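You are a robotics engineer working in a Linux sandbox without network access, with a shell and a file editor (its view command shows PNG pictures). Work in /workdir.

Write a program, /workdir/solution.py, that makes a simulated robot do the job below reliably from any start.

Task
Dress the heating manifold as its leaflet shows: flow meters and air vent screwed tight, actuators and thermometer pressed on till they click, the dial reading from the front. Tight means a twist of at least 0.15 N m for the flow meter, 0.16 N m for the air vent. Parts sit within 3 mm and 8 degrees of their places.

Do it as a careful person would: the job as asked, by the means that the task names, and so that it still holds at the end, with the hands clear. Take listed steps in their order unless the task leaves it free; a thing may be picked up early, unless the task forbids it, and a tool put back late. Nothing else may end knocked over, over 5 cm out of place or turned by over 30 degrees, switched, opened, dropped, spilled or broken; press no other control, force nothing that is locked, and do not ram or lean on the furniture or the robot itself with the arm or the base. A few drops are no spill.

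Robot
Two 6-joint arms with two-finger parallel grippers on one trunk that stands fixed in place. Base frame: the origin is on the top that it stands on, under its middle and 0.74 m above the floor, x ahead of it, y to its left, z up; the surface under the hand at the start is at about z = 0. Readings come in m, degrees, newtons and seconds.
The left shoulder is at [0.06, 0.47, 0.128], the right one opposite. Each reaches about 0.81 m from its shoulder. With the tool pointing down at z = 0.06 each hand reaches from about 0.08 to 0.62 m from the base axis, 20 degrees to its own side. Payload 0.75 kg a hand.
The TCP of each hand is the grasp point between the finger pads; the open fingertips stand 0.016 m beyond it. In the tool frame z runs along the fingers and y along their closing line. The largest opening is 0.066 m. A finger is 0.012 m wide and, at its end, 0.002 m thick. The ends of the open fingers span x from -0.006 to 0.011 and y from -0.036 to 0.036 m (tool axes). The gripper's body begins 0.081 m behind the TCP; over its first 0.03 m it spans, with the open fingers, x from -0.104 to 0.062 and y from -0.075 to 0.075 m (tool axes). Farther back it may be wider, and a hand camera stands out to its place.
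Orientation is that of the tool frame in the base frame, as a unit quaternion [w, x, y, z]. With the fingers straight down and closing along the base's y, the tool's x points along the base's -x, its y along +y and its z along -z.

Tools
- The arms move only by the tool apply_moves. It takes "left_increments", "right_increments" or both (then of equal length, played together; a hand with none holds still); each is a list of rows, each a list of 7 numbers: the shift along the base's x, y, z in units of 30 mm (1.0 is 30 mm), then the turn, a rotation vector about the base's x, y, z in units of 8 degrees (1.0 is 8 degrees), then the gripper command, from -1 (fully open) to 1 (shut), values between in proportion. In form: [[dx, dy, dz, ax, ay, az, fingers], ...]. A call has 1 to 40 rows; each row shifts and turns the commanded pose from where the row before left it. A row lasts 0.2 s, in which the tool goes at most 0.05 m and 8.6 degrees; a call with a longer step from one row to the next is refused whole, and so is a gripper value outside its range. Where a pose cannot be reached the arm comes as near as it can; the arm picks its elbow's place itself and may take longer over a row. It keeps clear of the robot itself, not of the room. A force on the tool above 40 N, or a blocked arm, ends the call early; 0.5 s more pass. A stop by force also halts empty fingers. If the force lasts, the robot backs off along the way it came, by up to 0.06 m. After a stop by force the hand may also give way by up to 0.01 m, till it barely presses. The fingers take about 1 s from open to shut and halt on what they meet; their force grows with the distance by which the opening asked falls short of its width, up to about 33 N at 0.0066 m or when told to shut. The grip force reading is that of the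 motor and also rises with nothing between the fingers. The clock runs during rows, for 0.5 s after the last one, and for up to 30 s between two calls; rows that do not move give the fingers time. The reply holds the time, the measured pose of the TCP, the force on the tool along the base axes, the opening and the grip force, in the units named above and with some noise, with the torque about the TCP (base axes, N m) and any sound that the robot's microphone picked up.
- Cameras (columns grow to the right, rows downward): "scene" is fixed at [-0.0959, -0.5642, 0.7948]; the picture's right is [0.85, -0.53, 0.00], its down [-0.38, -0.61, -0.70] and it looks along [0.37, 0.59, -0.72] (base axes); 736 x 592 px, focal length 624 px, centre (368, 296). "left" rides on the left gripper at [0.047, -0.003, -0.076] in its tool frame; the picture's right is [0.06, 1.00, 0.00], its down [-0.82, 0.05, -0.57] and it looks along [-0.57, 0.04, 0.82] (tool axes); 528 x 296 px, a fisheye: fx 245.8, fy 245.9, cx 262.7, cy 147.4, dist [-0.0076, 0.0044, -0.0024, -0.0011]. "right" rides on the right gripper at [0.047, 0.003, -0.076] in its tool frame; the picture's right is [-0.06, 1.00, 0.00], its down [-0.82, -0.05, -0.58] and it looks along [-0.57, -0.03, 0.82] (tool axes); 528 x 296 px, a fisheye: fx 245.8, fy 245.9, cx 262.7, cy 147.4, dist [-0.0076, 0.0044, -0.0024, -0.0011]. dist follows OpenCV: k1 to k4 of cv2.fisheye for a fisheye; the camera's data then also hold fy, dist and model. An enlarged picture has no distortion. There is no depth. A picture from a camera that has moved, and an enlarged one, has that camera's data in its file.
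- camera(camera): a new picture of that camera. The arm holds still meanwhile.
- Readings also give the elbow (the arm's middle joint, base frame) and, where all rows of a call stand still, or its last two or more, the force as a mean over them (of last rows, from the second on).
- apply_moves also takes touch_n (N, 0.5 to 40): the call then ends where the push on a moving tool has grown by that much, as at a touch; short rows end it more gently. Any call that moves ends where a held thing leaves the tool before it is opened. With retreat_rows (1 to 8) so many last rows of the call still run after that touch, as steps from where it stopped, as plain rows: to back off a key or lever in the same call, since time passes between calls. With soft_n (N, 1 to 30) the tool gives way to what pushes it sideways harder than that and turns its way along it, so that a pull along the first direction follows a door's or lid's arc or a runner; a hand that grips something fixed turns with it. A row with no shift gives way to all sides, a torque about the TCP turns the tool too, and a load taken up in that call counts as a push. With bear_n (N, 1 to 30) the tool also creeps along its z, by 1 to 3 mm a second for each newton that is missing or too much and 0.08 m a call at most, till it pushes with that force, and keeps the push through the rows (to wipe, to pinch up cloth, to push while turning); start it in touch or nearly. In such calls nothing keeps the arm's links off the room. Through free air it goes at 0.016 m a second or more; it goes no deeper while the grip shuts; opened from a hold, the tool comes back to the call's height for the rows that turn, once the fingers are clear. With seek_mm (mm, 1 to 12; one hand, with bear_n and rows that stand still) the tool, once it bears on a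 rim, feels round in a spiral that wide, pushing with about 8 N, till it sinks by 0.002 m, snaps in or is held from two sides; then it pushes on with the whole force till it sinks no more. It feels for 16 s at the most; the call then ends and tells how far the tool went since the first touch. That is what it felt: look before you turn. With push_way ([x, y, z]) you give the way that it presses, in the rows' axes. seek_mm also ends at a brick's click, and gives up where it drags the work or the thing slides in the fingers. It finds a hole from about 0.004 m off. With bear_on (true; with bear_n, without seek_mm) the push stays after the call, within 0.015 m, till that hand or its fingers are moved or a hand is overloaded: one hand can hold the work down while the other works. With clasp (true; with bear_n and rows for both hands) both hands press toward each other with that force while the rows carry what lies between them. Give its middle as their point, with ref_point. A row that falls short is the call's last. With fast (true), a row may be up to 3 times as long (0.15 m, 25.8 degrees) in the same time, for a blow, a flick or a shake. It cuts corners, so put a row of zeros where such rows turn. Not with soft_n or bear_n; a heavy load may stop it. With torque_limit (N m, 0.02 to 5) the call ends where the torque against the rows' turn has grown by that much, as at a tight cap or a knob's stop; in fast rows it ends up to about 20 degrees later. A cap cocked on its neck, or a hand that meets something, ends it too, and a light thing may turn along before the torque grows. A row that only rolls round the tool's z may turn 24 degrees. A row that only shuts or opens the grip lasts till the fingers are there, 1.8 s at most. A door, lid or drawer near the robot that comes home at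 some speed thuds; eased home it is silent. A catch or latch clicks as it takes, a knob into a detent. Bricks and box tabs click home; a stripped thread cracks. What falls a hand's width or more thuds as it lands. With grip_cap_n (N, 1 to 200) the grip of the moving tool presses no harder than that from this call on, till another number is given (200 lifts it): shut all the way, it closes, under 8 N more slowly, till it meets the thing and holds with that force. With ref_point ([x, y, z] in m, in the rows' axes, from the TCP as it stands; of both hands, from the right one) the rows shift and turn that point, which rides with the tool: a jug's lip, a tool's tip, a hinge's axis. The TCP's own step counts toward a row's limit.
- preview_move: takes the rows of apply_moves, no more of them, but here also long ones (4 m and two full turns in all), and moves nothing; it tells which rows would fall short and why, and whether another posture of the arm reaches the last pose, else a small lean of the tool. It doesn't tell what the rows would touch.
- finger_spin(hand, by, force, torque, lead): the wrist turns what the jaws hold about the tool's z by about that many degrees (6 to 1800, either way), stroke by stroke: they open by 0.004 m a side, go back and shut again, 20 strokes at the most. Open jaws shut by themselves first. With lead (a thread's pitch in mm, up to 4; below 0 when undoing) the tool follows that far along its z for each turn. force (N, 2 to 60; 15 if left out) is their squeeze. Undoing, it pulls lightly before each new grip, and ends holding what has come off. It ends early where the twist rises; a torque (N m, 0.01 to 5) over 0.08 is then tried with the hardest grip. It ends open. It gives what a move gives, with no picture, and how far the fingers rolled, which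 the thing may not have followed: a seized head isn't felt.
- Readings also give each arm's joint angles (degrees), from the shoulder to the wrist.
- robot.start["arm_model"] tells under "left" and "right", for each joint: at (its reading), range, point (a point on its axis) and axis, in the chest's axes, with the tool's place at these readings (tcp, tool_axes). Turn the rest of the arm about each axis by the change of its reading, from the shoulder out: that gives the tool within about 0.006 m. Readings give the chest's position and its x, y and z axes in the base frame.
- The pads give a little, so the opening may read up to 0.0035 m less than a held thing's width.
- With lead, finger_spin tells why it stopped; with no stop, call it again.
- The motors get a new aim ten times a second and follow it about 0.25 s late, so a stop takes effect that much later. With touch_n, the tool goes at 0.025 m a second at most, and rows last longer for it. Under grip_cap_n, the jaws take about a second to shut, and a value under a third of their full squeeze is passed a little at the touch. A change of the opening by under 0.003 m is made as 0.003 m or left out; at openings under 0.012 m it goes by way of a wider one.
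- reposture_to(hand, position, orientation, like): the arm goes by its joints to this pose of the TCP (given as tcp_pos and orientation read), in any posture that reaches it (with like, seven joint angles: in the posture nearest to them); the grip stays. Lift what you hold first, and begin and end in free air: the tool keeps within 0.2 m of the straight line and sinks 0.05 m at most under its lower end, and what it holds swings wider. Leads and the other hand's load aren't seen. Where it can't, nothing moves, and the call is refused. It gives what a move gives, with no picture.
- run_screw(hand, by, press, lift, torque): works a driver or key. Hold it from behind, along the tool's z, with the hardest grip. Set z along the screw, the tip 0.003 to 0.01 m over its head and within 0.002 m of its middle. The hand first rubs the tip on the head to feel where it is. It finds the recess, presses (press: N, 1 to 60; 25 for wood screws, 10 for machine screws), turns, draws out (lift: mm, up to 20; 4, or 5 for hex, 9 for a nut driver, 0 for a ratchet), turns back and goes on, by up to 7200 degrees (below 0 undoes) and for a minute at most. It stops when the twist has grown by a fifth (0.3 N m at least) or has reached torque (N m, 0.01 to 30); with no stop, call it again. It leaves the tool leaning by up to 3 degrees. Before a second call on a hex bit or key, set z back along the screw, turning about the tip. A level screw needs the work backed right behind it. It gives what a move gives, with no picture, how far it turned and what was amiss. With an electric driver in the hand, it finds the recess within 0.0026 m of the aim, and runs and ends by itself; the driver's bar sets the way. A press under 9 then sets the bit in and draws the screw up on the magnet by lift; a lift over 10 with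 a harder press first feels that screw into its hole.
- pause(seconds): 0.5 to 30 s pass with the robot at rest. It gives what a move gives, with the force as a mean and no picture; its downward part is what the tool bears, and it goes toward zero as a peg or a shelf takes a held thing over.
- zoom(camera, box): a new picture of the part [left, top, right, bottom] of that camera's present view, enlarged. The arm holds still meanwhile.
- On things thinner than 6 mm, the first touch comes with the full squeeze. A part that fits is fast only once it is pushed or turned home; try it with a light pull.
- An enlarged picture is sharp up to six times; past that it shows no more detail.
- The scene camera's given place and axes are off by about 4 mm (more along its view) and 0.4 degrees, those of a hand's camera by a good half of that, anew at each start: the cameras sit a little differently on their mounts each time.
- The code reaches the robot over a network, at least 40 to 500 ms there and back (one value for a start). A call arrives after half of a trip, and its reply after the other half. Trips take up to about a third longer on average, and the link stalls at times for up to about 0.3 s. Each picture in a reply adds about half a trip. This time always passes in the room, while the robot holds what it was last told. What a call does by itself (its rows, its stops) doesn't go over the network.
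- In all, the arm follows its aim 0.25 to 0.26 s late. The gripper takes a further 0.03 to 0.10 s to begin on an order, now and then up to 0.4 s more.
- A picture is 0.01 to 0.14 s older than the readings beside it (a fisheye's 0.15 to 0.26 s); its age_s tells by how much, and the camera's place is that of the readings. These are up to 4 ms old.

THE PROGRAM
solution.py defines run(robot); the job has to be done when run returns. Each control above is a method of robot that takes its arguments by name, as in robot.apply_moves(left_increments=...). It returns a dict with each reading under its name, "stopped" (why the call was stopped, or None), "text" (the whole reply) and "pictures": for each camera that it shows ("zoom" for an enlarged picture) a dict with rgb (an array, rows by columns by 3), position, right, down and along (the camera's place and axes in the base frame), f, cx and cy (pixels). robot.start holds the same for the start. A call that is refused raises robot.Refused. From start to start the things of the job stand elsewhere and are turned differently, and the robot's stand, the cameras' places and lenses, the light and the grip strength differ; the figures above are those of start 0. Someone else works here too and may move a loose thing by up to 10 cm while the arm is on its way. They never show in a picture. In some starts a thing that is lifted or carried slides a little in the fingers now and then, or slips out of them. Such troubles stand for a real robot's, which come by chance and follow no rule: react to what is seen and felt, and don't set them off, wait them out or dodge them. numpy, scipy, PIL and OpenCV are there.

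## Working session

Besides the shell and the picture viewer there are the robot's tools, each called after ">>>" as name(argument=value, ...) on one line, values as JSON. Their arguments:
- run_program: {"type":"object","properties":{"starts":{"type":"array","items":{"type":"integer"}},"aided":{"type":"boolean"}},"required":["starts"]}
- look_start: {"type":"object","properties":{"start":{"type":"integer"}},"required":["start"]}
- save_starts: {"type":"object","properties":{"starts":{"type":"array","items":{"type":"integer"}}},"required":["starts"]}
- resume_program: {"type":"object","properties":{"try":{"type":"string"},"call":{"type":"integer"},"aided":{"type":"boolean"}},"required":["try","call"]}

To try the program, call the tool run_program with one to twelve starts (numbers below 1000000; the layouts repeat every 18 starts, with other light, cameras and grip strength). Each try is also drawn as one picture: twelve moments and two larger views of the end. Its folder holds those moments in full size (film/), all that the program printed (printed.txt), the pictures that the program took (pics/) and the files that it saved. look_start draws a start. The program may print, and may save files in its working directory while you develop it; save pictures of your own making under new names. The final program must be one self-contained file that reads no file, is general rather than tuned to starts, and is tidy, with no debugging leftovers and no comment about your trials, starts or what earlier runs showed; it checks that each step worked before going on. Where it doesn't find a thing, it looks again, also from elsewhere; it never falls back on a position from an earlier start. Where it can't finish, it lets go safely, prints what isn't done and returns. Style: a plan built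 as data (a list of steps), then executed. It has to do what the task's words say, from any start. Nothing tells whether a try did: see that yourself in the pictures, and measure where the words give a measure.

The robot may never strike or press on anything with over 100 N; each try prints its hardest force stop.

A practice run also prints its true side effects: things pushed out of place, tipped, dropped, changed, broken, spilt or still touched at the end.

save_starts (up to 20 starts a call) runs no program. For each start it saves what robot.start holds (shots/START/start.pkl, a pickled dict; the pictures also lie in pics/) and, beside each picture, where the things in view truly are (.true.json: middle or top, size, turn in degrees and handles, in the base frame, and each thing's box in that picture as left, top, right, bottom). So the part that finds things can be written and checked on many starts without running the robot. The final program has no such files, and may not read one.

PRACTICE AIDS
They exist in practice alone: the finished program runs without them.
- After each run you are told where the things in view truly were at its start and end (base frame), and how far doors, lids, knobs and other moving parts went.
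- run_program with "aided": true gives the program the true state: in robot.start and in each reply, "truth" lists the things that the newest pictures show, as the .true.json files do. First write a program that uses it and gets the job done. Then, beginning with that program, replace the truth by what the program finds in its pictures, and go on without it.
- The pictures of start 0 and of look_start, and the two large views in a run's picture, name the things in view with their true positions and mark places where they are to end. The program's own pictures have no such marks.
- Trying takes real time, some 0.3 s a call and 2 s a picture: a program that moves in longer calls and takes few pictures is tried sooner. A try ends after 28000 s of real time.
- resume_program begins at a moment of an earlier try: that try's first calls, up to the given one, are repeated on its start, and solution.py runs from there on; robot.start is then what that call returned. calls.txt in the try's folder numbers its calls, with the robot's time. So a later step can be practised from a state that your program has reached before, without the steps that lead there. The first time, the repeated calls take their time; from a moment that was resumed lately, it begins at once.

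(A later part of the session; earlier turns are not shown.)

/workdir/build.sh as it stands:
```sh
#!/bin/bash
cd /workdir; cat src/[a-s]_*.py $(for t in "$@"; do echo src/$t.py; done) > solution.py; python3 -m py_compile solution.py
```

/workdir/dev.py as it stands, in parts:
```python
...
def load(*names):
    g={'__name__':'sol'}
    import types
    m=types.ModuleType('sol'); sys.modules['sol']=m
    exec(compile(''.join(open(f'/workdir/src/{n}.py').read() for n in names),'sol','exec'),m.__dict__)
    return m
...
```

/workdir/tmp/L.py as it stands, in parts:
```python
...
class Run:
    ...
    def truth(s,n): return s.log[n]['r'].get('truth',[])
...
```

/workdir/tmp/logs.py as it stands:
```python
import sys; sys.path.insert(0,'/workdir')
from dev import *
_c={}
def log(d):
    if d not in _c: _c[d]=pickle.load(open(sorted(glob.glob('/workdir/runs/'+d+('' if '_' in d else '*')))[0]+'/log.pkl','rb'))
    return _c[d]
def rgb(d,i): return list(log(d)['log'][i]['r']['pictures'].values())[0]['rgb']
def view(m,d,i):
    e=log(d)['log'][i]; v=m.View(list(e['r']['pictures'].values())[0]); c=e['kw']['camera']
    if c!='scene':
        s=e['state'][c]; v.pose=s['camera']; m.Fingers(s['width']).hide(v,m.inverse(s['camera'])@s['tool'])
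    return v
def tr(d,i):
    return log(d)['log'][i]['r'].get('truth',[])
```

```bash
cd /workdir/tmp && export OMP_NUM_THREADS=1; cat > mv.py <<'E'
from L import *
def show(d,a,b,k):
    R=Run(d); print(d)
    for i in range(a,b+1):
        e=R.log[i]; arm='left' if e['state']['left']['tool'][2,3]<e['state']['right']['tool'][2,3] else 'right'; T=e['state'][arm]['tool'][:3,3]
        ts=sorted([t for t in R.truth(i) if k in t['name']],key=lambda t:np.linalg.norm(t['centre']-T))[:1]
        print(' ',i,e['call'][:4],len(e['kw'].get(arm+'_increments',[])),T*1000,'w%.0f'%(e['state'][arm]['width']*1000),*[f"{(np.array(t['centre'])*1000).astype(int)} t{t['tilt']}" for t in ts],'F',np.round(e['r'].get(arm+'_wrist_force',[0])).astype(int),'snap' if 'snap' in e['r']['text'] else '', 'thud' if 'thud' in e['r']['text'] else '')
if __name__=='__main__': show(sys.argv[1],int(sys.argv[2]),int(sys.argv[3]),sys.argv[4])
E
grep -n "since the first" ../runs/027_start{5,6,10}/trace.txt | sed -E 's/ +/ /g' | cut -c9-150; python3 mv.py 027_start6 502 508 actu
```

```text
027_start5/trace.txt:164: 164 426 !! the right tool went since the first touch: [0.0023, 0.0017, -0.0014]
027_start5/trace.txt:338: 359 897 !! the left tool went since the first touch: [0.0004, -0.0043, -0.006]
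027_start6/trace.txt:397: 445 1168 !! the left tool went since the first touch: [-0.0008, -0.0003, -0.005]
027_start10/trace.txt:433: 505 1145 !! the left tool went since the first touch: [0.0005, 0.0026, -0.0045] | stopped in row 4 (left hand): it 
027_start6
  502 appl 3 [ 310.1 -101.4  148.8] w41 [ 308 -103  138] t1 F [ 11 -31   4]  
  503 appl 3 [ 311.  -103.1  153.7] w41 [ 309 -105  143] t1 F [  4 -12  -3]  
  504 appl 3 [ 310.4 -101.4  149.3] w41 [ 308 -103  139] t1 F [ 10 -24   2]  
  505 appl 3 [ 310.6 -102.   150.3] w41 [ 309 -104  140] t1 F [-8 22 -5]  
  506 appl 6 [ 310.4 -102.1  144. ] w41 [ 308 -104  134] t0 F [  7 -17  16]  
  507 appl 4 [ 310.2 -102.   138.5] w41 [ 308 -104  128] t2 F [  3 -11  21] snap 
  508 appl 3 [ 309.6 -101.9  138.8] w41 [ 308 -104  129] t1 F [-7 19 -8]  
```

```bash
cd /workdir/tmp && export OMP_NUM_THREADS=1; python3 mv.py 027_start5 353 363 actu;  python3 mv.py 027_start10 498 509 actu; python3 mv.py 027_start6 440 447 ring; grep -h "plan_move" ../runs/027_start{5,6,10}/trace.txt | grep -E "actuator|ring" | awk '{printf "%s %s %s %s; ",$1,$5,$7,$NF}'; grep "since the first" ../runs/027_start10/trace.txt
```

```text
027_start5
  353 appl 6 [ 275.  -162.5  150.8] w40 [ 278 -164  139] t2 F [ 12 -31   4]  
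  354 appl 3 [ 273.7 -162.6  149.4] w40 [ 277 -165  137] t2 F [  5 -13  -3]  
  355 appl 3 [ 274.3 -162.3  149.9] w40 [ 278 -164  138] t2 F [  5 -10  -4]  
  356 appl 3 [ 274.7 -162.7  150.7] w40 [ 278 -165  139] t2 F [ 11 -28   2]  
  357 appl 3 [ 274.5 -162.7  151. ] w40 [ 277 -165  139] t2 F [ 10 -27   3]  
  358 appl 6 [ 274.  -163.1  146. ] w40 [ 277 -165  134] t1 F [ 2 -4 12]  
  359 appl 4 [ 274.4 -167.4  139.8] w40 [ 277 -169  130] t6 F [-9 19  2]  
  360 repo 0 [ 274.5 -167.4  140.3] w40 [ 278 -169  130] t6 F [ 1 -2  1]  
  361 appl 5 [ 274.4 -167.4  139.2] w40 [ 277 -168  129] t6 F [-4  8 17]  
  362 appl 4 [ 274.  -166.3  137.3] w40 [ 277 -167  128] t2 F [-4 12 26] snap 
  363 appl 5 [ 274.1 -165.4  137.9] w40 [ 277 -166  128] t1 F [  4 -13  -3]  
027_start10
  498 zoom 0 [281.6 -56.5 155.7] w40 [277 -54 147] t1 F [0]  
  499 appl 5 [282.7 -56.  146. ] w40 [279 -54 137] t1 F [ 11 -28   4]  
  500 appl 3 [282.6 -57.  150.2] w40 [279 -55 142] t1 F [-6 15 -7]  
  501 appl 3 [283.2 -56.2 145.4] w40 [279 -54 137] t1 F [ 11 -29   4]  
  502 appl 3 [283.2 -56.2 146.3] w40 [279 -54 138] t1 F [ 2 -8 -5]  
  503 appl 3 [283.2 -56.2 146.8] w40 [279 -54 139] t1 F [ 4 -7 -5]  
  504 appl 6 [283.4 -56.6 142.6] w40 [279 -54 134] t1 F [-6 14  6]  
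  505 appl 4 [284.3 -54.4 138.1] w40 [280 -52 130] t3 F [  5 -10   7]  
  506 repo 0 [284.  -54.3 138.8] w40 [280 -52 131] t3 F [  4 -10   2]  
  507 repo 0 [284.2 -54.4 137.9] w40 [280 -52 130] t3 F [  8 -21   6]  
  508 appl 4 [284.5 -54.3 136. ] w40 [281 -52 128] t1 F [ 0  2 15] snap 
  509 appl 3 [284.8 -54.7 135.9] w40 [281 -53 128] t0 F [ -7  18 -11]  
027_start6
  440 appl 3 [ 252.  -115.3  131.2] w38 [ 249 -117  119] t2 F [  7 -22   2]  
  441 appl 3 [ 252.1 -115.2  131.4] w38 [ 249 -117  119] t2 F [  6 -21   2]  
  442 appl 3 [ 252.  -115.1  131.8] w38 [ 249 -116  119] t2 F [  6 -20   1]  
  443 appl 8 [ 252.3 -113.4  116.8] w38 [ 249 -114  105] t18 F [ 1 -3  8]  
  444 appl 5 [ 252.5 -114.2  114.8] w38 [ 250 -115  103] t12 F [ 1 -5 11]  
  445 appl 4 [ 251.7 -114.1  109.6] w37 [ 249 -116  100] t0 F [  9 -21  15]  
  446 repo 0 [ 251.6 -113.6  109.9] w37 [ 249 -115  100] t0 F [-2  8 -5]  
  447 appl 3 [ 252.7 -114.2  112.5] w37 [ 250 -116  102] t0 F [-7 19 -5]  
265 right 8 3); 291 left 16 2); 319 left 8 1); 342 left 32 3); 369 left 24 2); 430 left 8 1); 384 left 24 3); 407 left 24 2); 428 left 24 1); 453 left 32 3); 491 left 24 2); 257 right 8 3); 282 left 24 2); 311 left 8 1); 338 left 40 3); 366 left 40 3); 419 left 24 2); 457 left 24 2); 487 left 8 1);  505   1145     !! the left tool went since the first touch: [0.0005, 0.0026, -0.0045] | stopped in row 4 (left hand): it sank and bears again, or is held from two sides
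```

```bash
cd /workdir && grep -ho "heard[^|]*" runs/02[67]*/trace.txt | sort | uniq -c; python3 - <<'E'
import pickle
L=pickle.load(open('/workdir/runs/027_start6/log.pkl','rb'))['log']
e=[e for e in L if 'snap' in e['r']['text']][0]; print([k for k in e['r'] if not k.startswith(('left','right'))], e['r'].get('heard'))
E
tail -n 30 runs/027_start6/printed.txt | cut -c1-200 | tail -5; cat tmp/fake.py | head -70
```

```text
      1 heard: pop
     29 heard: snap
      2 heard: snap 
      1 heard: thud
      1 heard: thud 
      1 heard: thud, thud 
['stopped', 'text', 'time_s', 'chest position', 'chest axes', 'heard', 'truth', 'pictures'] snap
set in the actuator 1: there is no actuator that a hand can take
set in the thermometer: there is no dial thermometer that a hand can take
set in the thermometer: there is no dial thermometer that a hand can take
Not done: set in the actuator 1
calls 593 sim 1519 s real 2692 s
"""Kinematic dry run of the plan with truth in place of pictures."""
from logs import *
from multiprocessing import Pool
import io, contextlib, traceback
m=load('a_head','b_kin','c_fit','d_arm','e_parts','f_rig','g_find','h_bench','i_steps','j_plan')
MM=m.MM
def things(s):
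    T=[]
    for f in glob.glob(f'/workdir/shots/{s}/pics/*.true.json'):
        d=json.load(open(f)); d=d['things'] if isinstance(d,dict) else d
        T+=[t for t in d if not any(u['name']==t['name'] and u['centre']==t['centre'] for u in T)]
    return T
def trial(s):
    seed=s//100; s%=100
    rng=np.random.default_rng(seed); T=things(s); out=[]
    class R: start=pickle.load(open(f'/workdir/shots/{s}/start.pkl','rb')); Refused=KeyError
    F=m.Fitter(R); rig,B=F.rig,F.bench
    M=[t for t in T if t['name']=='heating manifold'][0]; K=[t for t in T if 'board' in t['name']][0]
    rig.state[-3:]=[*M['centre'][:2],M['yaw']]; B.board_place=m.inverse(rig.manifold())@m.pose([*K['centre'][:2],0.009],m.turn(m.UP,K['yaw']))
    for a in rig.arms: a.errors[:6]=rng.normal(0,1,6)*[1,.3,.3,2,1.3,2.5]; a.joints=a.joints_for(a.rest)
    for t in T:
        for k in m.KINDS:
            if t['name']==k.name:
                tow=rng.uniform(0,360)
                if k is m.RING: tow=180 if abs(t['centre'][0]-K['centre'][0])>0.13 else 90
                Rm=m.turn(m.UP,t['yaw']) if t['tilt']<6 else m.turn(m.UP,tow)@m.turn(m.AXIS_Y,t['tilt'])
                B.loose.append(m.Part(k,m.pose(t['centre'],Rm)@m.pose([0,0,-k.height/2]),1,100))
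    if len(B.loose)<11: out.append(f'only {len(B.loose)} parts')
    def move(self,*w,step=0.04,push=0,**o):
        self.joints=self.path(w,step)[-1]; rig.snaps+=push>7; return {'stopped':None}
    m.Arm.sweep=lambda self,t,p,**o:move(self,*t)
    m.Arm.move=move; m.Arm.restate=lambda self:None
    def open_to(self,w): self.width=w; self.fingers=1-2*w/0.066
    m.Arm.open_to=open_to
    F.shut_on=lambda k:setattr(F.arm,'width',k.width); rig.look=lambda a:None
    F.see_load=lambda v,b:None; F.see_manifold=lambda v:rig.manifold(); F.survey=lambda w:None
    def sm(port,v): B.mounted[port][2,3]=port.seat*MM; return rig.manifold()
    F.see_mounted=sm; F.stroke=lambda tools,t:(F.arm.move(*tools),True)[1]
    v0=B.vantage; cur=[None]
    def vantage(p,d): cur[0]=[q for q in B.loose if np.allclose(q.middle,p)][0]; return v0(p,d)
    B.vantage=vantage
    def observe(v): B.loose.append(cur[0]); return [cur[0]]
    F.observe=observe; m.fit_resting=lambda v,k,g,s,b:m.Part(k,g[0],1,999)
    pm=F.plan_move
    def plan_move(part,port):
        r=pm(part,port)
        if r is None: out.append(f'{port.name[:4]}{port.name[-1]}:none'); return r
        lean=m.angle_between(r[1][:3,2],-m.UP); to='' if r[3][2] else ('>up' if r[3][0][2,2]>0.9 else '>lay')
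        out.append(f'{port.name[:3]}{port.name[-1]}:{r[0].name[0]}{lean:.0f}{to}'); return r
    F.plan_move=plan_move; ls=B.longest_stroke
    def longest(port): r=ls(port); out.append(f'({r[0].name[0]}{r[1]} {r[2][0]-r[2][-1]})'); return r
    B.longest_stroke=longest; buf=io.StringIO(); t0=time.time()
    with contextlib.redirect_stdout(buf):
        try: und=m.execute(F,m.leaflet(F))
        except Exception: und=[]; print(traceback.format_exc())
    L=buf.getvalue().strip().split('\n')
    return f'{s}: {time.time()-t0:.0f}s '+' '.join(out[:34])+''.join('\n     '+l for l in list(dict.fromkeys(L))[:8] if l)+(f'\n   UNDONE {[u.name for u in und]}' if und else '')
if __name__=='__main__':
    for r in Pool(2).imap(trial,[int(a) for a in sys.argv[1:]] or range(18)): print(r,flush=True)
```

```bash
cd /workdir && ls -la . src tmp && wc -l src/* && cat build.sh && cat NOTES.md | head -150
```

```text
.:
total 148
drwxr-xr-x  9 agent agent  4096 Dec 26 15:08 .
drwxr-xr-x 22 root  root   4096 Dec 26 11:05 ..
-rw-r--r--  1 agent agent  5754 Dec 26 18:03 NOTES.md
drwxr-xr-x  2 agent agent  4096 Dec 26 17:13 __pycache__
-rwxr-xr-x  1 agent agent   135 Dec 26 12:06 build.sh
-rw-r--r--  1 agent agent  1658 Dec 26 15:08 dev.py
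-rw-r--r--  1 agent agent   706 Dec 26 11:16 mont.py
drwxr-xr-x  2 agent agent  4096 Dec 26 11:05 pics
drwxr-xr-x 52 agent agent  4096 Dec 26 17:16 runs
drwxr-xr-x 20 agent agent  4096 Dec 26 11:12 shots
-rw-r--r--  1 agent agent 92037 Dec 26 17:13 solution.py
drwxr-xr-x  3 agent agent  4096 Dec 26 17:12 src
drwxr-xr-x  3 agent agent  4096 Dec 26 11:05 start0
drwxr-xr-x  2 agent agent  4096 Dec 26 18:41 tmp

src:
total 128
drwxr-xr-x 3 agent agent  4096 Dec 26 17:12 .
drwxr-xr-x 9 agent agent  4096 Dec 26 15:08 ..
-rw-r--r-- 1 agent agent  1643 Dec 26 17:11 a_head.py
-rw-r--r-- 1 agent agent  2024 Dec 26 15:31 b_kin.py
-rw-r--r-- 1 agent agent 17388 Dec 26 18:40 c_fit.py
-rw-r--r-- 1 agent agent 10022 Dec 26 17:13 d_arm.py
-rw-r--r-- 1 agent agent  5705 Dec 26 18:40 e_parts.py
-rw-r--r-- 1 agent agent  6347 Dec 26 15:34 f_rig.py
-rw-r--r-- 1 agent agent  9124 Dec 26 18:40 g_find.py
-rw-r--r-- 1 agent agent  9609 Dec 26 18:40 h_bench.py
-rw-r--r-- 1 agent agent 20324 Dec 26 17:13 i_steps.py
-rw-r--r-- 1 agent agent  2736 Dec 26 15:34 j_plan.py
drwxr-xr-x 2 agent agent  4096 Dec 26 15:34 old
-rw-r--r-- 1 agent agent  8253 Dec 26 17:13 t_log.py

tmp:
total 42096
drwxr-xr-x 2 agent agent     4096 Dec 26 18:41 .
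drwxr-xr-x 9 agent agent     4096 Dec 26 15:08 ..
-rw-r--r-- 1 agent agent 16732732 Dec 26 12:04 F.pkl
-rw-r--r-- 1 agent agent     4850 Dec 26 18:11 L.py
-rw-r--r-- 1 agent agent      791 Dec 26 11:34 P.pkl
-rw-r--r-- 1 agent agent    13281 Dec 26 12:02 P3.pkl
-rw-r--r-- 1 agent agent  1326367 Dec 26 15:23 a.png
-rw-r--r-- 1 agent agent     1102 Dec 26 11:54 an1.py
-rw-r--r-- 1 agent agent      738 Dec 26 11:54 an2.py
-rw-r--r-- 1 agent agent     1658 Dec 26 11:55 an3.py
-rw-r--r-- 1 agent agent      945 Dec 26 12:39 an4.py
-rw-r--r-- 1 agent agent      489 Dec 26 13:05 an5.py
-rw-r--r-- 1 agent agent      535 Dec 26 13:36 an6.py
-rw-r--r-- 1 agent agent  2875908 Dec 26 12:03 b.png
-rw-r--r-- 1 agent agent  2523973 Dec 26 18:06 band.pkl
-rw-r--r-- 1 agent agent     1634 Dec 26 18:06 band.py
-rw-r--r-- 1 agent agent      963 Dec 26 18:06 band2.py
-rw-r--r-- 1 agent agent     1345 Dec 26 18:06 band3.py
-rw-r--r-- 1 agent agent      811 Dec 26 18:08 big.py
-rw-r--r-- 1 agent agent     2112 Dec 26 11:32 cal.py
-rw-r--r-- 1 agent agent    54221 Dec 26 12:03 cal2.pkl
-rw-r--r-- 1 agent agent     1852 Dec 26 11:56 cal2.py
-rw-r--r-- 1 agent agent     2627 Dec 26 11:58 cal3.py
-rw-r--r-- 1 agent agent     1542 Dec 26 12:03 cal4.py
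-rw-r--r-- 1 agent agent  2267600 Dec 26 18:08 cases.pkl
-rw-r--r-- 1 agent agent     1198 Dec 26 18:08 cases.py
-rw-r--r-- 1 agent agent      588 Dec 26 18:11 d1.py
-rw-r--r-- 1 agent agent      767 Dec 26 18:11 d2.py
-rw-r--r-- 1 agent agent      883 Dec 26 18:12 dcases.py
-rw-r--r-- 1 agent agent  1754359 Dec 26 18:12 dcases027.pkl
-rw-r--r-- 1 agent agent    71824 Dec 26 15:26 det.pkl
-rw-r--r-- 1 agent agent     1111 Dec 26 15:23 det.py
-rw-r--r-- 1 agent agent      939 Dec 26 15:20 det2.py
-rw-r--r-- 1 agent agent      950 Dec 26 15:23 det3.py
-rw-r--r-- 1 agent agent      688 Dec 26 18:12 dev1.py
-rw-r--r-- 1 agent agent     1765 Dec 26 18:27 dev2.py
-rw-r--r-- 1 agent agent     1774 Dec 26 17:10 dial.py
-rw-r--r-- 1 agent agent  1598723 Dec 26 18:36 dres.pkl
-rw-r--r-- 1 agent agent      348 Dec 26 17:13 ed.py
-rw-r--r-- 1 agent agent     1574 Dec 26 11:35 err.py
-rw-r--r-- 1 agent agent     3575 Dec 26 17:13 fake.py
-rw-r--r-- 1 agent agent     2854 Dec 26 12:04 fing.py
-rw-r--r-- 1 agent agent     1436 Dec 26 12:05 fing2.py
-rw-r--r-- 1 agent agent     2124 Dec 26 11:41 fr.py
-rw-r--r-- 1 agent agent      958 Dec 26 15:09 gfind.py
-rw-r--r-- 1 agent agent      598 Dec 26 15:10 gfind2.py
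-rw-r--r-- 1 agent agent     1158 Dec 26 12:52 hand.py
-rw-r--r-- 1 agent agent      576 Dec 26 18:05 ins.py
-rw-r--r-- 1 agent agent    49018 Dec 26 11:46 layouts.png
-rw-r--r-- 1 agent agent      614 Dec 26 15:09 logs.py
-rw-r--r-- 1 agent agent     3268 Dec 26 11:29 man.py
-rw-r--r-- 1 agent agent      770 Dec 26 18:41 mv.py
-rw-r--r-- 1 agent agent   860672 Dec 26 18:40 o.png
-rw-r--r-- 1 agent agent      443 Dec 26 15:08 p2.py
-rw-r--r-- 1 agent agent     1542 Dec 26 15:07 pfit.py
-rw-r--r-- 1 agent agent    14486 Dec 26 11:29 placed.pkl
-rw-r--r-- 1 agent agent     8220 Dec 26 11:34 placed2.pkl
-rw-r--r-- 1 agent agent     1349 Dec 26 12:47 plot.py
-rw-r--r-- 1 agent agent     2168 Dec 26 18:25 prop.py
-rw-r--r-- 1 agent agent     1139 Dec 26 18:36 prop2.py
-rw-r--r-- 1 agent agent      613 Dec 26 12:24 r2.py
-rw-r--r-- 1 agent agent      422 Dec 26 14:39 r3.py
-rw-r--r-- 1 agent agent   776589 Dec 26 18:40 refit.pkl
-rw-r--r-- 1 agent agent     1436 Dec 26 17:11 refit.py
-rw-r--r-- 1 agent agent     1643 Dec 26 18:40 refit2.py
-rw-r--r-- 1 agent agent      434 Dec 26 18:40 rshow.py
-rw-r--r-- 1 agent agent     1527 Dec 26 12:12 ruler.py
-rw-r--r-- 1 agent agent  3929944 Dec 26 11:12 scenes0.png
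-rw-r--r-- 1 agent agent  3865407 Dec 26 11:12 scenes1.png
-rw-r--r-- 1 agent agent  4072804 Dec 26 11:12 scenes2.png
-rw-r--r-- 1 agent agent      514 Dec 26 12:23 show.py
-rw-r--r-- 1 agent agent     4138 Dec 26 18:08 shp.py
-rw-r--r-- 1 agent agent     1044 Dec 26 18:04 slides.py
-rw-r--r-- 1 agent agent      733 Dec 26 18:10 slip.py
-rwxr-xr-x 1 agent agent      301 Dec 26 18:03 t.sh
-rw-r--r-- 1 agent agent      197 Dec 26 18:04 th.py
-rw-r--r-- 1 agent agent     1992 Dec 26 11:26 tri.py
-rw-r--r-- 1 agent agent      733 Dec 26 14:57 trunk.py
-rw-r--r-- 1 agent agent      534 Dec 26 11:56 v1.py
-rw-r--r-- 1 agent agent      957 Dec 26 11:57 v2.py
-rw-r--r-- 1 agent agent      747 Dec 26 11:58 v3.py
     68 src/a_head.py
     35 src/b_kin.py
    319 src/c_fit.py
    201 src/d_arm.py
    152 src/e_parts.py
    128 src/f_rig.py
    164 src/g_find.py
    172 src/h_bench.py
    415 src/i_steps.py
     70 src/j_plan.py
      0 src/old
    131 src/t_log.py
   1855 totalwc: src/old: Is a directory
```

```bash
cd /workdir && cat src/a_head.py src/b_kin.py
```

```text
"""Dress the floor heating manifold as its leaflet shows."""
from copy import copy
from dataclasses import dataclass, field
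from functools import lru_cache
from itertools import groupby, product

import cv2
import numpy as np
from scipy.spatial.transform import Rotation

MM = 0.001
UP = np.array([0.0, 0.0, 1.0])


# ---------------------------------------------------------------- geometry

def unit(v):
    v = np.asarray(v, float)
    return v / (np.linalg.norm(v, axis=-1, keepdims=True) + 1e-12)


def turn(axis, degrees):
    return Rotation.from_rotvec(unit(axis) * np.radians(degrees)).as_matrix()


def turn_vector(rotation):
    return Rotation.from_matrix(rotation).as_rotvec(degrees=True)


def turn_between(a, b):
    """The shortest rotation that takes direction a to direction b."""
    return turn(np.cross(a, b), angle_between(a, b))


def angle_between(a, b):
    return np.degrees(np.arctan2(np.linalg.norm(np.cross(a, b)), np.dot(a, b)))


def heading(v):
    return np.degrees(np.arctan2(v[1], v[0]))


def wrap(degrees):
    return (degrees + 180.0) % 360.0 - 180.0


def pose(position=(0, 0, 0), rotation=np.eye(3)):
    matrix = np.eye(4)
    matrix[:3, :3], matrix[:3, 3] = rotation, position
    return matrix


def inverse(matrix):
    return pose(-matrix[:3, :3].T @ matrix[:3, 3], matrix[:3, :3].T)


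def carry(matrix, points):
    return np.asarray(points, float) @ matrix[:3, :3].T + matrix[:3, 3]


def shifted(matrix, shift):
    return pose(matrix[:3, 3] + shift, matrix[:3, :3])


def turned(matrix, rotation, about):
    return pose(about + rotation @ (matrix[:3, 3] - about), rotation @ matrix[:3, :3])


# ---------------------------------------------------------------- kinematics

UPPER_ARM, UPPER_BEND, FOREARM, HAND = 0.3059, 11.31, 0.3, 0.2
AXIS_Y = np.array([0.0, 1.0, 0.0])
DOWN = np.diag([-1.0, 1.0, -1.0])
# Degrees as an arm reads them; its waist turns toward the trunk as the reading grows.
JOINT_LOW = np.array([-60.0, -100.0, 23.0, -110.0, 12.0, -172.0])
JOINT_HIGH = np.array([76.0, 68.0, 170.0, 110.0, 122.0, 172.0])
SPARE = np.array([2.5, 3.0, 6.0, 15.0, 5.0, 12.0])


def forward(shoulder, joints):
    """Tool pose for the joints: waist, shoulder, elbow, forearm roll, wrist pitch and tool roll."""
    waist, lift, elbow, twist, pitch, roll = joints
    upper, fore = np.radians([lift + UPPER_BEND, lift + elbow])
    reach = [UPPER_ARM * np.sin(upper) + FOREARM * np.sin(fore), 0, UPPER_ARM * np.cos(upper) + FOREARM * np.cos(fore)]
    rotation = (Rotation.from_euler("ZY", [waist, lift + elbow], degrees=True)
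                * Rotation.from_euler("ZYZ", [twist, pitch, roll], degrees=True)).as_matrix()
    return pose(shoulder + turn(UP, waist) @ reach + HAND * rotation[:, 2], rotation)


def backward(shoulder, tool, near=np.zeros(6)):
    """Joints for a tool pose, the roll nearest to near's; the elbow is straight where the arm is too short."""
    wrist = tool[:3, 3] - HAND * tool[:3, 2] - shoulder
    span = np.linalg.norm(wrist)
    bend = np.arccos(np.clip((span ** 2 - UPPER_ARM ** 2 - FOREARM ** 2) / (2 * UPPER_ARM * FOREARM), -1, 1))
    upper = (np.arctan2(np.hypot(*wrist[:2]), wrist[2])
             - np.arctan2(FOREARM * np.sin(bend), UPPER_ARM + FOREARM * np.cos(bend)))
    waist, lift, elbow = heading(wrist), np.degrees(upper) - UPPER_BEND, np.degrees(bend) + UPPER_BEND
    rest = Rotation.from_euler("ZY", [waist, lift + elbow], degrees=True).as_matrix().T @ tool[:3, :3]
    twist, roll = heading(rest[:, 2]), heading([-rest[2, 0], rest[2, 1]])
    pitch = angle_between(rest[:, 2], UP)
    return np.array([waist, lift, elbow, twist, pitch, near[5] + wrap(roll - near[5])])
```

```bash
cd /workdir && cat src/c_fit.py
```

```text
# ---------------------------------------------------------------- pictures and edge fitting

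BRASS, RED, BLUE, STEEL, DARK, GREY, WHITE, ANY = range(8)
CLOSE_UP = 0.2                                                 # within this distance fine lines show


class View:
    """A picture, its camera, and one map for each colour cue."""

    def __init__(self, picture):
        self.rgb = np.asarray(picture["rgb"])
        self.height, self.width = self.rgb.shape[:2]
        self.f, self.centre = float(picture["f"]), np.array([picture["cx"], picture["cy"]]) - 0.5
        self.fisheye = picture.get("model") == "fisheye"
        self.dist = np.asarray(picture.get("dist", np.zeros(4)), float)
        axes = np.column_stack([picture["right"], picture["down"], picture["along"]])
        self.pose = pose(picture["position"], Rotation.from_matrix(axes).as_matrix())
        self.hidden, self.leniency = np.zeros((self.height, self.width), bool), 0.0
        self.colour = cv2.GaussianBlur(self.rgb.astype(np.float32), (0, 0), 0.7)
        r, g, b = cv2.split(self.colour)
        light = np.log(0.3 * r + 0.55 * g + 0.15 * b + 20)
        cool = (b - 0.5 * (r + g)) / (b + 0.5 * (r + g) + 20)
        self.cues = np.stack([
            (g - b) / (g + b + 20) / 0.35, (r - g) / (r + g + 20) / 0.35, (b - r) / (b + r + 20) / 0.35,
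            cool / 0.15, -light / 0.6, cool / 0.15 - light / 0.9, np.log(b + 20) / 0.45, light / 0.45])

    def bend(self, theta):
        return theta * (1 + sum(k * theta ** (2 * i + 2) for i, k in enumerate(self.dist)))

    def pixel(self, points):
        """Pixels of points given in the camera's frame."""
        points = np.asarray(points, float)
        flat, depth = points[..., :2], points[..., 2:]
        if not self.fisheye:
            return self.centre + self.f * flat / np.maximum(depth, 1e-4)
        theta = np.minimum(np.arctan2(np.linalg.norm(flat, axis=-1, keepdims=True), depth), 1.45)
        return self.centre + self.f * self.bend(theta) * unit(flat)

    def ray(self, pixels):
        """Unit rays in the camera's frame."""
        flat = (np.asarray(pixels, float) - self.centre) / self.f
        if not self.fisheye:
            return unit(np.concatenate([flat, np.ones_like(flat[..., :1])], -1))
        bent = theta = np.linalg.norm(flat, axis=-1, keepdims=True)
        for _ in range(5):
            theta = theta + bent - self.bend(np.minimum(theta, 1.45))
        return np.concatenate([np.sin(theta) * unit(flat), np.cos(theta)], -1)

    def shows(self, pixels, margin=3):
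        u, v = np.moveaxis(np.rint(pixels).astype(int), -1, 0)
        inside = (u >= margin) & (u < self.width - margin) & (v >= margin) & (v < self.height - margin)
        return inside & ~self.hidden[np.clip(v, 0, self.height - 1), np.clip(u, 0, self.width - 1)]

    def read(self, cues, pixels):
        """Each row of pixels, read from the map of that row's cue."""
        spots = np.clip(pixels, 0, [self.width - 1, self.height - 1]).astype(np.float32)
        spots[..., 1] += (cues * self.height)[:, None]
        return cv2.remap(self.cues.reshape(-1, self.width), spots, None, cv2.INTER_LINEAR)

    def contrast(self, cues, inner, outer, unsigned=1.0):
        """How far rows of pixels exceed others in their cue, or else differ in brightness; all are means of lists."""
        def step(maps):
            return np.mean([self.read(maps, a) - self.read(maps, b) for a, b in zip(inner, outer)], 0)

        own = step(cues)
        own = np.where((cues == ANY)[:, None], unsigned * np.abs(own), np.maximum(own, 0))
        return np.maximum(own, self.leniency * unsigned * np.abs(step(0 * cues + ANY))) if self.leniency else own

    def lenient(self):
        """The view for things with no telling background: any edge counts, though less than one of the right cue."""
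        view = copy(self)
        view.leniency = 0.6
        return view


@dataclass
class Outline:
    """Points on a shape's visible edges, with the edges' directions, outward normals and colour cues."""
    points: np.ndarray
    along: np.ndarray
    out: np.ndarray
    cues: np.ndarray

    def only(self, keep):
        return Outline(self.points[keep], self.along[keep], self.out[keep], self.cues[keep])

    def in_picture(self, view, placed):
        """Pixels and outward normals in a view, with the shape placed in the camera's frame."""
        spot = view.pixel(carry(placed, self.points))
        along = unit(view.pixel(carry(placed, self.points + 1e-4 * self.along)) - spot)
        normal = along[:, ::-1] * [1, -1]
        out = view.pixel(carry(placed, self.points + 1e-4 * self.out)) - spot
        return spot, normal * np.where(np.sum(normal * out, 1) < 0, -1, 1)[:, None]


class Shape:
    """A thing made of cylinders and boxes (given in mm), which knows its edges as seen from anywhere."""

    def __init__(self, spacing=2.0, bore=0.0):
        self.spacing, self.bore, self.rods, self.rims, self.solids = spacing, bore * MM, [], [], []

    def rod(self, start, end, radius, cue, sparse=1.0, corner=(0, 0, 0)):
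        """The two flanks of a round bar; as a box's edge it only outlines on the side of its corner."""
        count = max(2, round(np.linalg.norm(np.subtract(end, start)) / (self.spacing * sparse)))
        steps = (np.arange(count)[:, None] + 0.5) / count
        points = np.asarray(start) + steps * np.subtract(end, start)
        self.rods += [[*p * MM, *unit(np.subtract(end, start)), radius * MM, cue, *corner] for p in points]

    def rim(self, xy, z, radius, cue, side=0, inward=False, fine=False):
        """A level circle; side +1 or -1 keeps the part that outlines a top or a bottom, 0 all of it."""
        count = max(10, round(2 * np.pi * radius / self.spacing))
        for a in np.arange(count) * 2 * np.pi / count:
            c, s = np.cos(a), np.sin(a)
            self.rims.append([(xy[0] + radius * c) * MM, (xy[1] + radius * s) * MM, z * MM, c, s,
                              cue, side, -1 if inward else 1, fine])

    def cylinder(self, xy, z0, z1, radius, cue=None):
        self.solids.append(np.array([*xy, (z0 + z1) / 2, radius, 0, (z1 - z0) / 2]) * MM)
        if cue is not None:
            self.rod((*xy, z0), (*xy, z1), radius, cue)

    def drum(self, z0, z1, radius, cue):
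        """A cylinder on the z axis with its whole outline."""
        self.cylinder((0, 0), z0, z1, radius, cue)
        self.rim((0, 0), z0, radius, cue, -1)
        self.rim((0, 0), z1, radius, cue, 1)

    def box(self, middle, size, cue=None, rounding=0.0, sparse=1.0):
        middle, half = np.asarray(middle, float), np.asarray(size, float) / 2
        self.solids.append(np.array([*middle, *(half - 0.3 * rounding)]) * MM)
        for axis in range(3) if cue is not None else ():
            for a, b in ((1, 1), (1, -1), (-1, 1), (-1, -1)):
                start, end = (np.roll([way, a, b], axis) * (half - rounding) for way in (-1, 1))
                if half[axis] - rounding > 2:
                    self.rod(middle + start, middle + end, rounding, cue, sparse, np.roll([0, a, b], axis))

    def hides(self, eye, points):
        """Whether a solid lies between the eye and each point."""
        solids = np.array(self.solids)[:, None]
        start, half = eye - solids[..., :3], np.maximum(solids[..., 3:] - 0.2 * MM, 0)
        ray = np.where(np.abs(points - eye) < 1e-9, 1e-9, points - eye)[None]
        a, b = (-half - start) / ray, (half - start) / ray
        enter, leave = np.minimum(a, b), np.maximum(a, b)
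        flat = np.sum(ray[..., :2] ** 2, -1)
        closest = -np.sum(start[..., :2] * ray[..., :2], -1) / flat
        chord = closest ** 2 - (np.sum(start[..., :2] ** 2, -1) - half[..., 0] ** 2) / flat
        chord = np.sign(chord) * np.sqrt(np.abs(chord))
        is_round = solids[..., 4] == 0
        first = np.maximum(np.where(is_round, closest - chord, enter[..., :2].max(-1)), enter[..., 2])
        last = np.minimum(np.where(is_round, closest + chord, leave[..., :2].min(-1)), leave[..., 2])
        hit = (first < last) & (first < 1) & (last > 0)
        if self.bore:
            ends = (np.linalg.norm(eye[:2] + np.clip(at, 0, 1)[..., None] * ray[..., :2], axis=-1) for at in (first, last))
            hit &= np.maximum(*ends) > self.bore + 0.2 * MM
        return hit.any(0)

    def within(self, points, margin):
        """Which points lie within a margin of the box round all the solids."""
        solids = np.array(self.solids)
        half = np.where(solids[:, 3:] == 0, solids[:, 3:4], solids[:, 3:]) + margin
        return ((points > (solids[:, :3] - half).min(0)) & (points < (solids[:, :3] + half).max(0))).all(1)

    def distance(self, points):
        """How far each point lies outside the solids."""
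        solids = np.array(self.solids)[:, None]
        offset = np.abs(points - solids[..., :3])
        is_round = solids[..., 4] == 0
        gaps = np.stack([np.where(is_round, np.hypot(offset[..., 0], offset[..., 1]), offset[..., 0]) - solids[..., 3],
                         np.where(is_round, -1.0, offset[..., 1] - solids[..., 4]), offset[..., 2] - solids[..., 5]])
        return (np.linalg.norm(np.maximum(gaps, 0), axis=0) + np.minimum(gaps.max(0), 0)).min(0)

    def edges(self, eye):
        """All candidate edge points, and which of them show from the eye."""
        rods, rims = np.array(self.rods).reshape(-1, 11), np.array(self.rims).reshape(-1, 9)
        along, radius = rods[:, 3:6], rods[:, 6:7]
        sight = eye - rods[:, :3]
        sight = sight - along * np.sum(sight * along, 1, keepdims=True)
        share = np.minimum(radius / np.linalg.norm(sight, axis=1, keepdims=True), 1)
        outs = [share * unit(sight) + way * np.sqrt(1 - share ** 2) * np.cross(along, unit(sight))
                for way in (1, -1)]
        radial = np.column_stack([rims[:, 3:5], np.zeros(len(rims))])
        sight = unit(eye - rims[:, :3])
        facing = np.sum(sight * radial, 1) > 0
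        outlines = (rims[:, 6] == 0) | (facing != (rims[:, 6] * sight[:, 2] > 0))
        outlines &= (rims[:, 8] == 0) | ((np.abs(sight[:, 2]) < 0.89) & (np.linalg.norm(eye) < CLOSE_UP))
        outline = Outline(
            np.vstack([rods[:, :3] + radius * outs[0], rods[:, :3] + radius * outs[1], rims[:, :3]]),
            np.vstack([along, along, np.cross(UP, radial)]), np.vstack([*outs, radial * rims[:, 7:8]]),
            np.concatenate([rods[:, 7], rods[:, 7], rims[:, 5]]).astype(int))
        beside = np.vstack([*outs, np.zeros_like(radial)]) * 0.6 * MM
        shown = np.concatenate([(out * rods[:, 8:] >= 0).all(1) for out in outs] + [outlines])
        return outline, shown & ~self.hides(eye, outline.points + beside)

    def outline(self, view, placed, blockers=()):
        """The edges that a view shows; blockers are (shape, pose) pairs in the camera's frame."""
        outline, shown = self.edges(inverse(placed)[:3, 3])
        points = carry(placed, outline.points)
        shown &= (points[:, 2] > 0.01) & view.shows(view.pixel(points))
        for shape, where in blockers:
            shown &= ~shape.hides(inverse(where)[:3, 3], carry(inverse(where), points))
        return outline.only(shown)


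def edge_strength(view, cues, spots, normals, offsets, width=1.0):
    """How well each point, moved along its normal by each offset, lies on an edge of its cue (0 to 1)."""
    line = spots[:, None] + offsets[None, :, None] * normals[:, None]
    across, along = width * normals[:, None], normals[:, None, ::-1] * [1, -1]
    step = view.contrast(cues, *([line + side * across + k * along for k in (-1.5, 0, 1.5)] for side in (-1, 1)))
    return step / (step + 0.4)


def centre_on_edges(view, spots, normals):
    """Move points to where the colour itself changes fastest; the cues put an edge toward its darker side."""
    offsets = np.arange(-2.5, 2.6, 0.5)
    line = (spots[:, None] + offsets[None, :, None] * normals[:, None]).astype(np.float32)
    colours = cv2.remap(view.colour, line, None, cv2.INTER_LINEAR, borderMode=cv2.BORDER_REPLICATE)
    change = np.sum((colours[:, 2:] - colours[:, :-2]) ** 2, -1)
    weights = change ** 2 * np.exp(-0.5 * (offsets[1:-1] / 1.5) ** 2) + 1e-6
    return spots + normals * (weights @ offsets[1:-1] / weights.sum(1))[:, None]


def match_edges(view, outline, placed, reach):
    """For each outline point the nearest good edge: its pixel, normal and weight."""
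    spots, normals = outline.in_picture(view, placed)
    pitch = max(0.5, reach / 8)
    offsets = np.arange(-np.ceil(2.2 * reach / pitch) - 1, np.ceil(2.2 * reach / pitch) + 1.5) * pitch
    strength = edge_strength(view, outline.cues, spots, normals, offsets, max(1.0, pitch))
    before, here, after = strength[:, :-2], strength[:, 1:-1], strength[:, 2:]
    merit = np.where((here >= before) & (here > after), here, 0) * np.exp(-0.5 * (offsets[1:-1] / reach) ** 2)
    best = (np.arange(len(spots)), merit.argmax(1))
    curve = np.minimum(before[best] - 2 * here[best] + after[best], -1e-6)
    offset = offsets[1:-1][best[1]] + pitch * np.clip(0.5 * (before[best] - after[best]) / curve, -0.5, 0.5)
    found = spots + offset[:, None] * normals
    if reach <= 2:
        found = centre_on_edges(view, found, normals)
    return found, normals, np.where((merit[best] > 0) & view.shows(found), here[best] ** 2, 0)


@dataclass
class Fit:
    """A shape's pose in a camera's frame, the share of its edges that were found, and their number."""
    placed: np.ndarray
    support: float = 0.0
    count: int = 0
    information: np.ndarray = field(default_factory=lambda: np.zeros((6, 6)))


def nudge(placed, step):
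    return placed @ pose(step[:3], Rotation.from_rotvec(step[3:]).as_matrix())


def difference(placed, other):
    """The step that nudges placed onto other."""
    relative = inverse(placed) @ other
    return np.concatenate([relative[:3, 3], Rotation.from_matrix(relative[:3, :3]).as_rotvec()])


def fit_shape(view, shape, placed, prior, reaches=(6, 4, 3, 2, 1.5, 1.2), blockers=()):
    """Move a shape onto the picture's edges. prior(pose) gives residuals, in standard deviations."""
    basis = np.eye(6) * 1e-5
    for reach in reaches:
        outline = shape.outline(view, placed, blockers)
        if len(outline.cues) < 12:
            return Fit(placed)
        found, normals, weights = match_edges(view, outline, placed, reach)

        def residuals(at):
            return np.concatenate([np.sum((view.pixel(carry(at, outline.points)) - found) * normals, 1), prior(at)])

        base = residuals(placed)
        slopes = np.column_stack([(residuals(nudge(placed, d)) - base) / 1e-5 for d in basis])
        step, count = np.zeros(6), len(weights)
        for _ in range(5):
            miss = (base + slopes @ step)[:count]
            trust = np.ones(len(base))
            trust[:count] = weights / (1 + (miss / (0.5 * reach)) ** 2) / max(1.0, 0.5 * reach) ** 2
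            information = slopes.T @ (trust[:, None] * slopes)
            step = -np.linalg.solve(information + np.eye(6), slopes.T @ (trust * base))
        placed = nudge(placed, step)
    near = np.abs((base + slopes @ step)[:count]) < max(1.2, reach)
    return Fit(placed, float(np.mean(near & (weights > 0.04))), count, information)


def best_shifts(view, outline, placed, span, pitch, keep=1):
    """Slide an outline over the picture; gives (score, pixel shift) for the best few places."""
    spots, normals = outline.in_picture(view, placed)
    grid = np.arange(-np.ceil(span / pitch), np.ceil(span / pitch) + 1) * pitch
    shifts = np.stack(np.meshgrid(grid, grid), -1).reshape(-1, 2)
    moved, across = spots[:, None] + shifts[None], max(1.0, pitch) * normals[:, None]
    step = view.contrast(outline.cues, [moved - across], [moved + across], 0.5)
    shown = view.shows(moved)
    scores = (np.sum(shown * step / (step + 0.4), 0) / (0.7 * shown.sum(0) + 0.3 * len(spots))).astype(np.float32)
    square = scores.reshape(len(grid), -1)
    peaks = np.flatnonzero(square >= cv2.dilate(square, np.ones((5, 5), np.uint8)))
    return [(scores[i], shifts[i]) for i in peaks[np.argsort(-scores[peaks])][:keep]]


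def best_starts(view, shape, guesses, span, blockers, pitch):
    """(guess, start) pairs, best first: each guessed pose swung by up to span pixels to where it matches well."""
    starts = []
    for guess in guesses:
        outline = shape.outline(view, guess, blockers)
        if len(outline.cues) < 12:
            continue
        outline = outline.only(np.unique(np.linspace(0, len(outline.cues) - 1, 240).astype(int)))
        middle = np.median(view.pixel(carry(guess, outline.points)), 0)
        for score, shift in best_shifts(view, outline, guess, span, pitch, keep=2):
            swing = turn_between(view.ray(middle), view.ray(middle + shift))
            starts.append((score, guess, turned(guess, swing, np.zeros(3))))
    return [start[1:] for start in sorted(starts, key=lambda start: -start[0])]


def search_shape(view, shape, guesses, span, prior, blockers=(), pitch=3.0, tries=3):
    """The best fit of a shape within span pixels of any of the guessed poses."""
    starts = best_starts(view, shape, guesses, span, blockers, pitch)[:tries]
    fits = [fit_shape(view, shape, placed, prior, blockers=blockers) for _, placed in starts]
    return max(fits, key=lambda fit: fit.support * fit.count ** 0.25, default=Fit(guesses[0]))
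```

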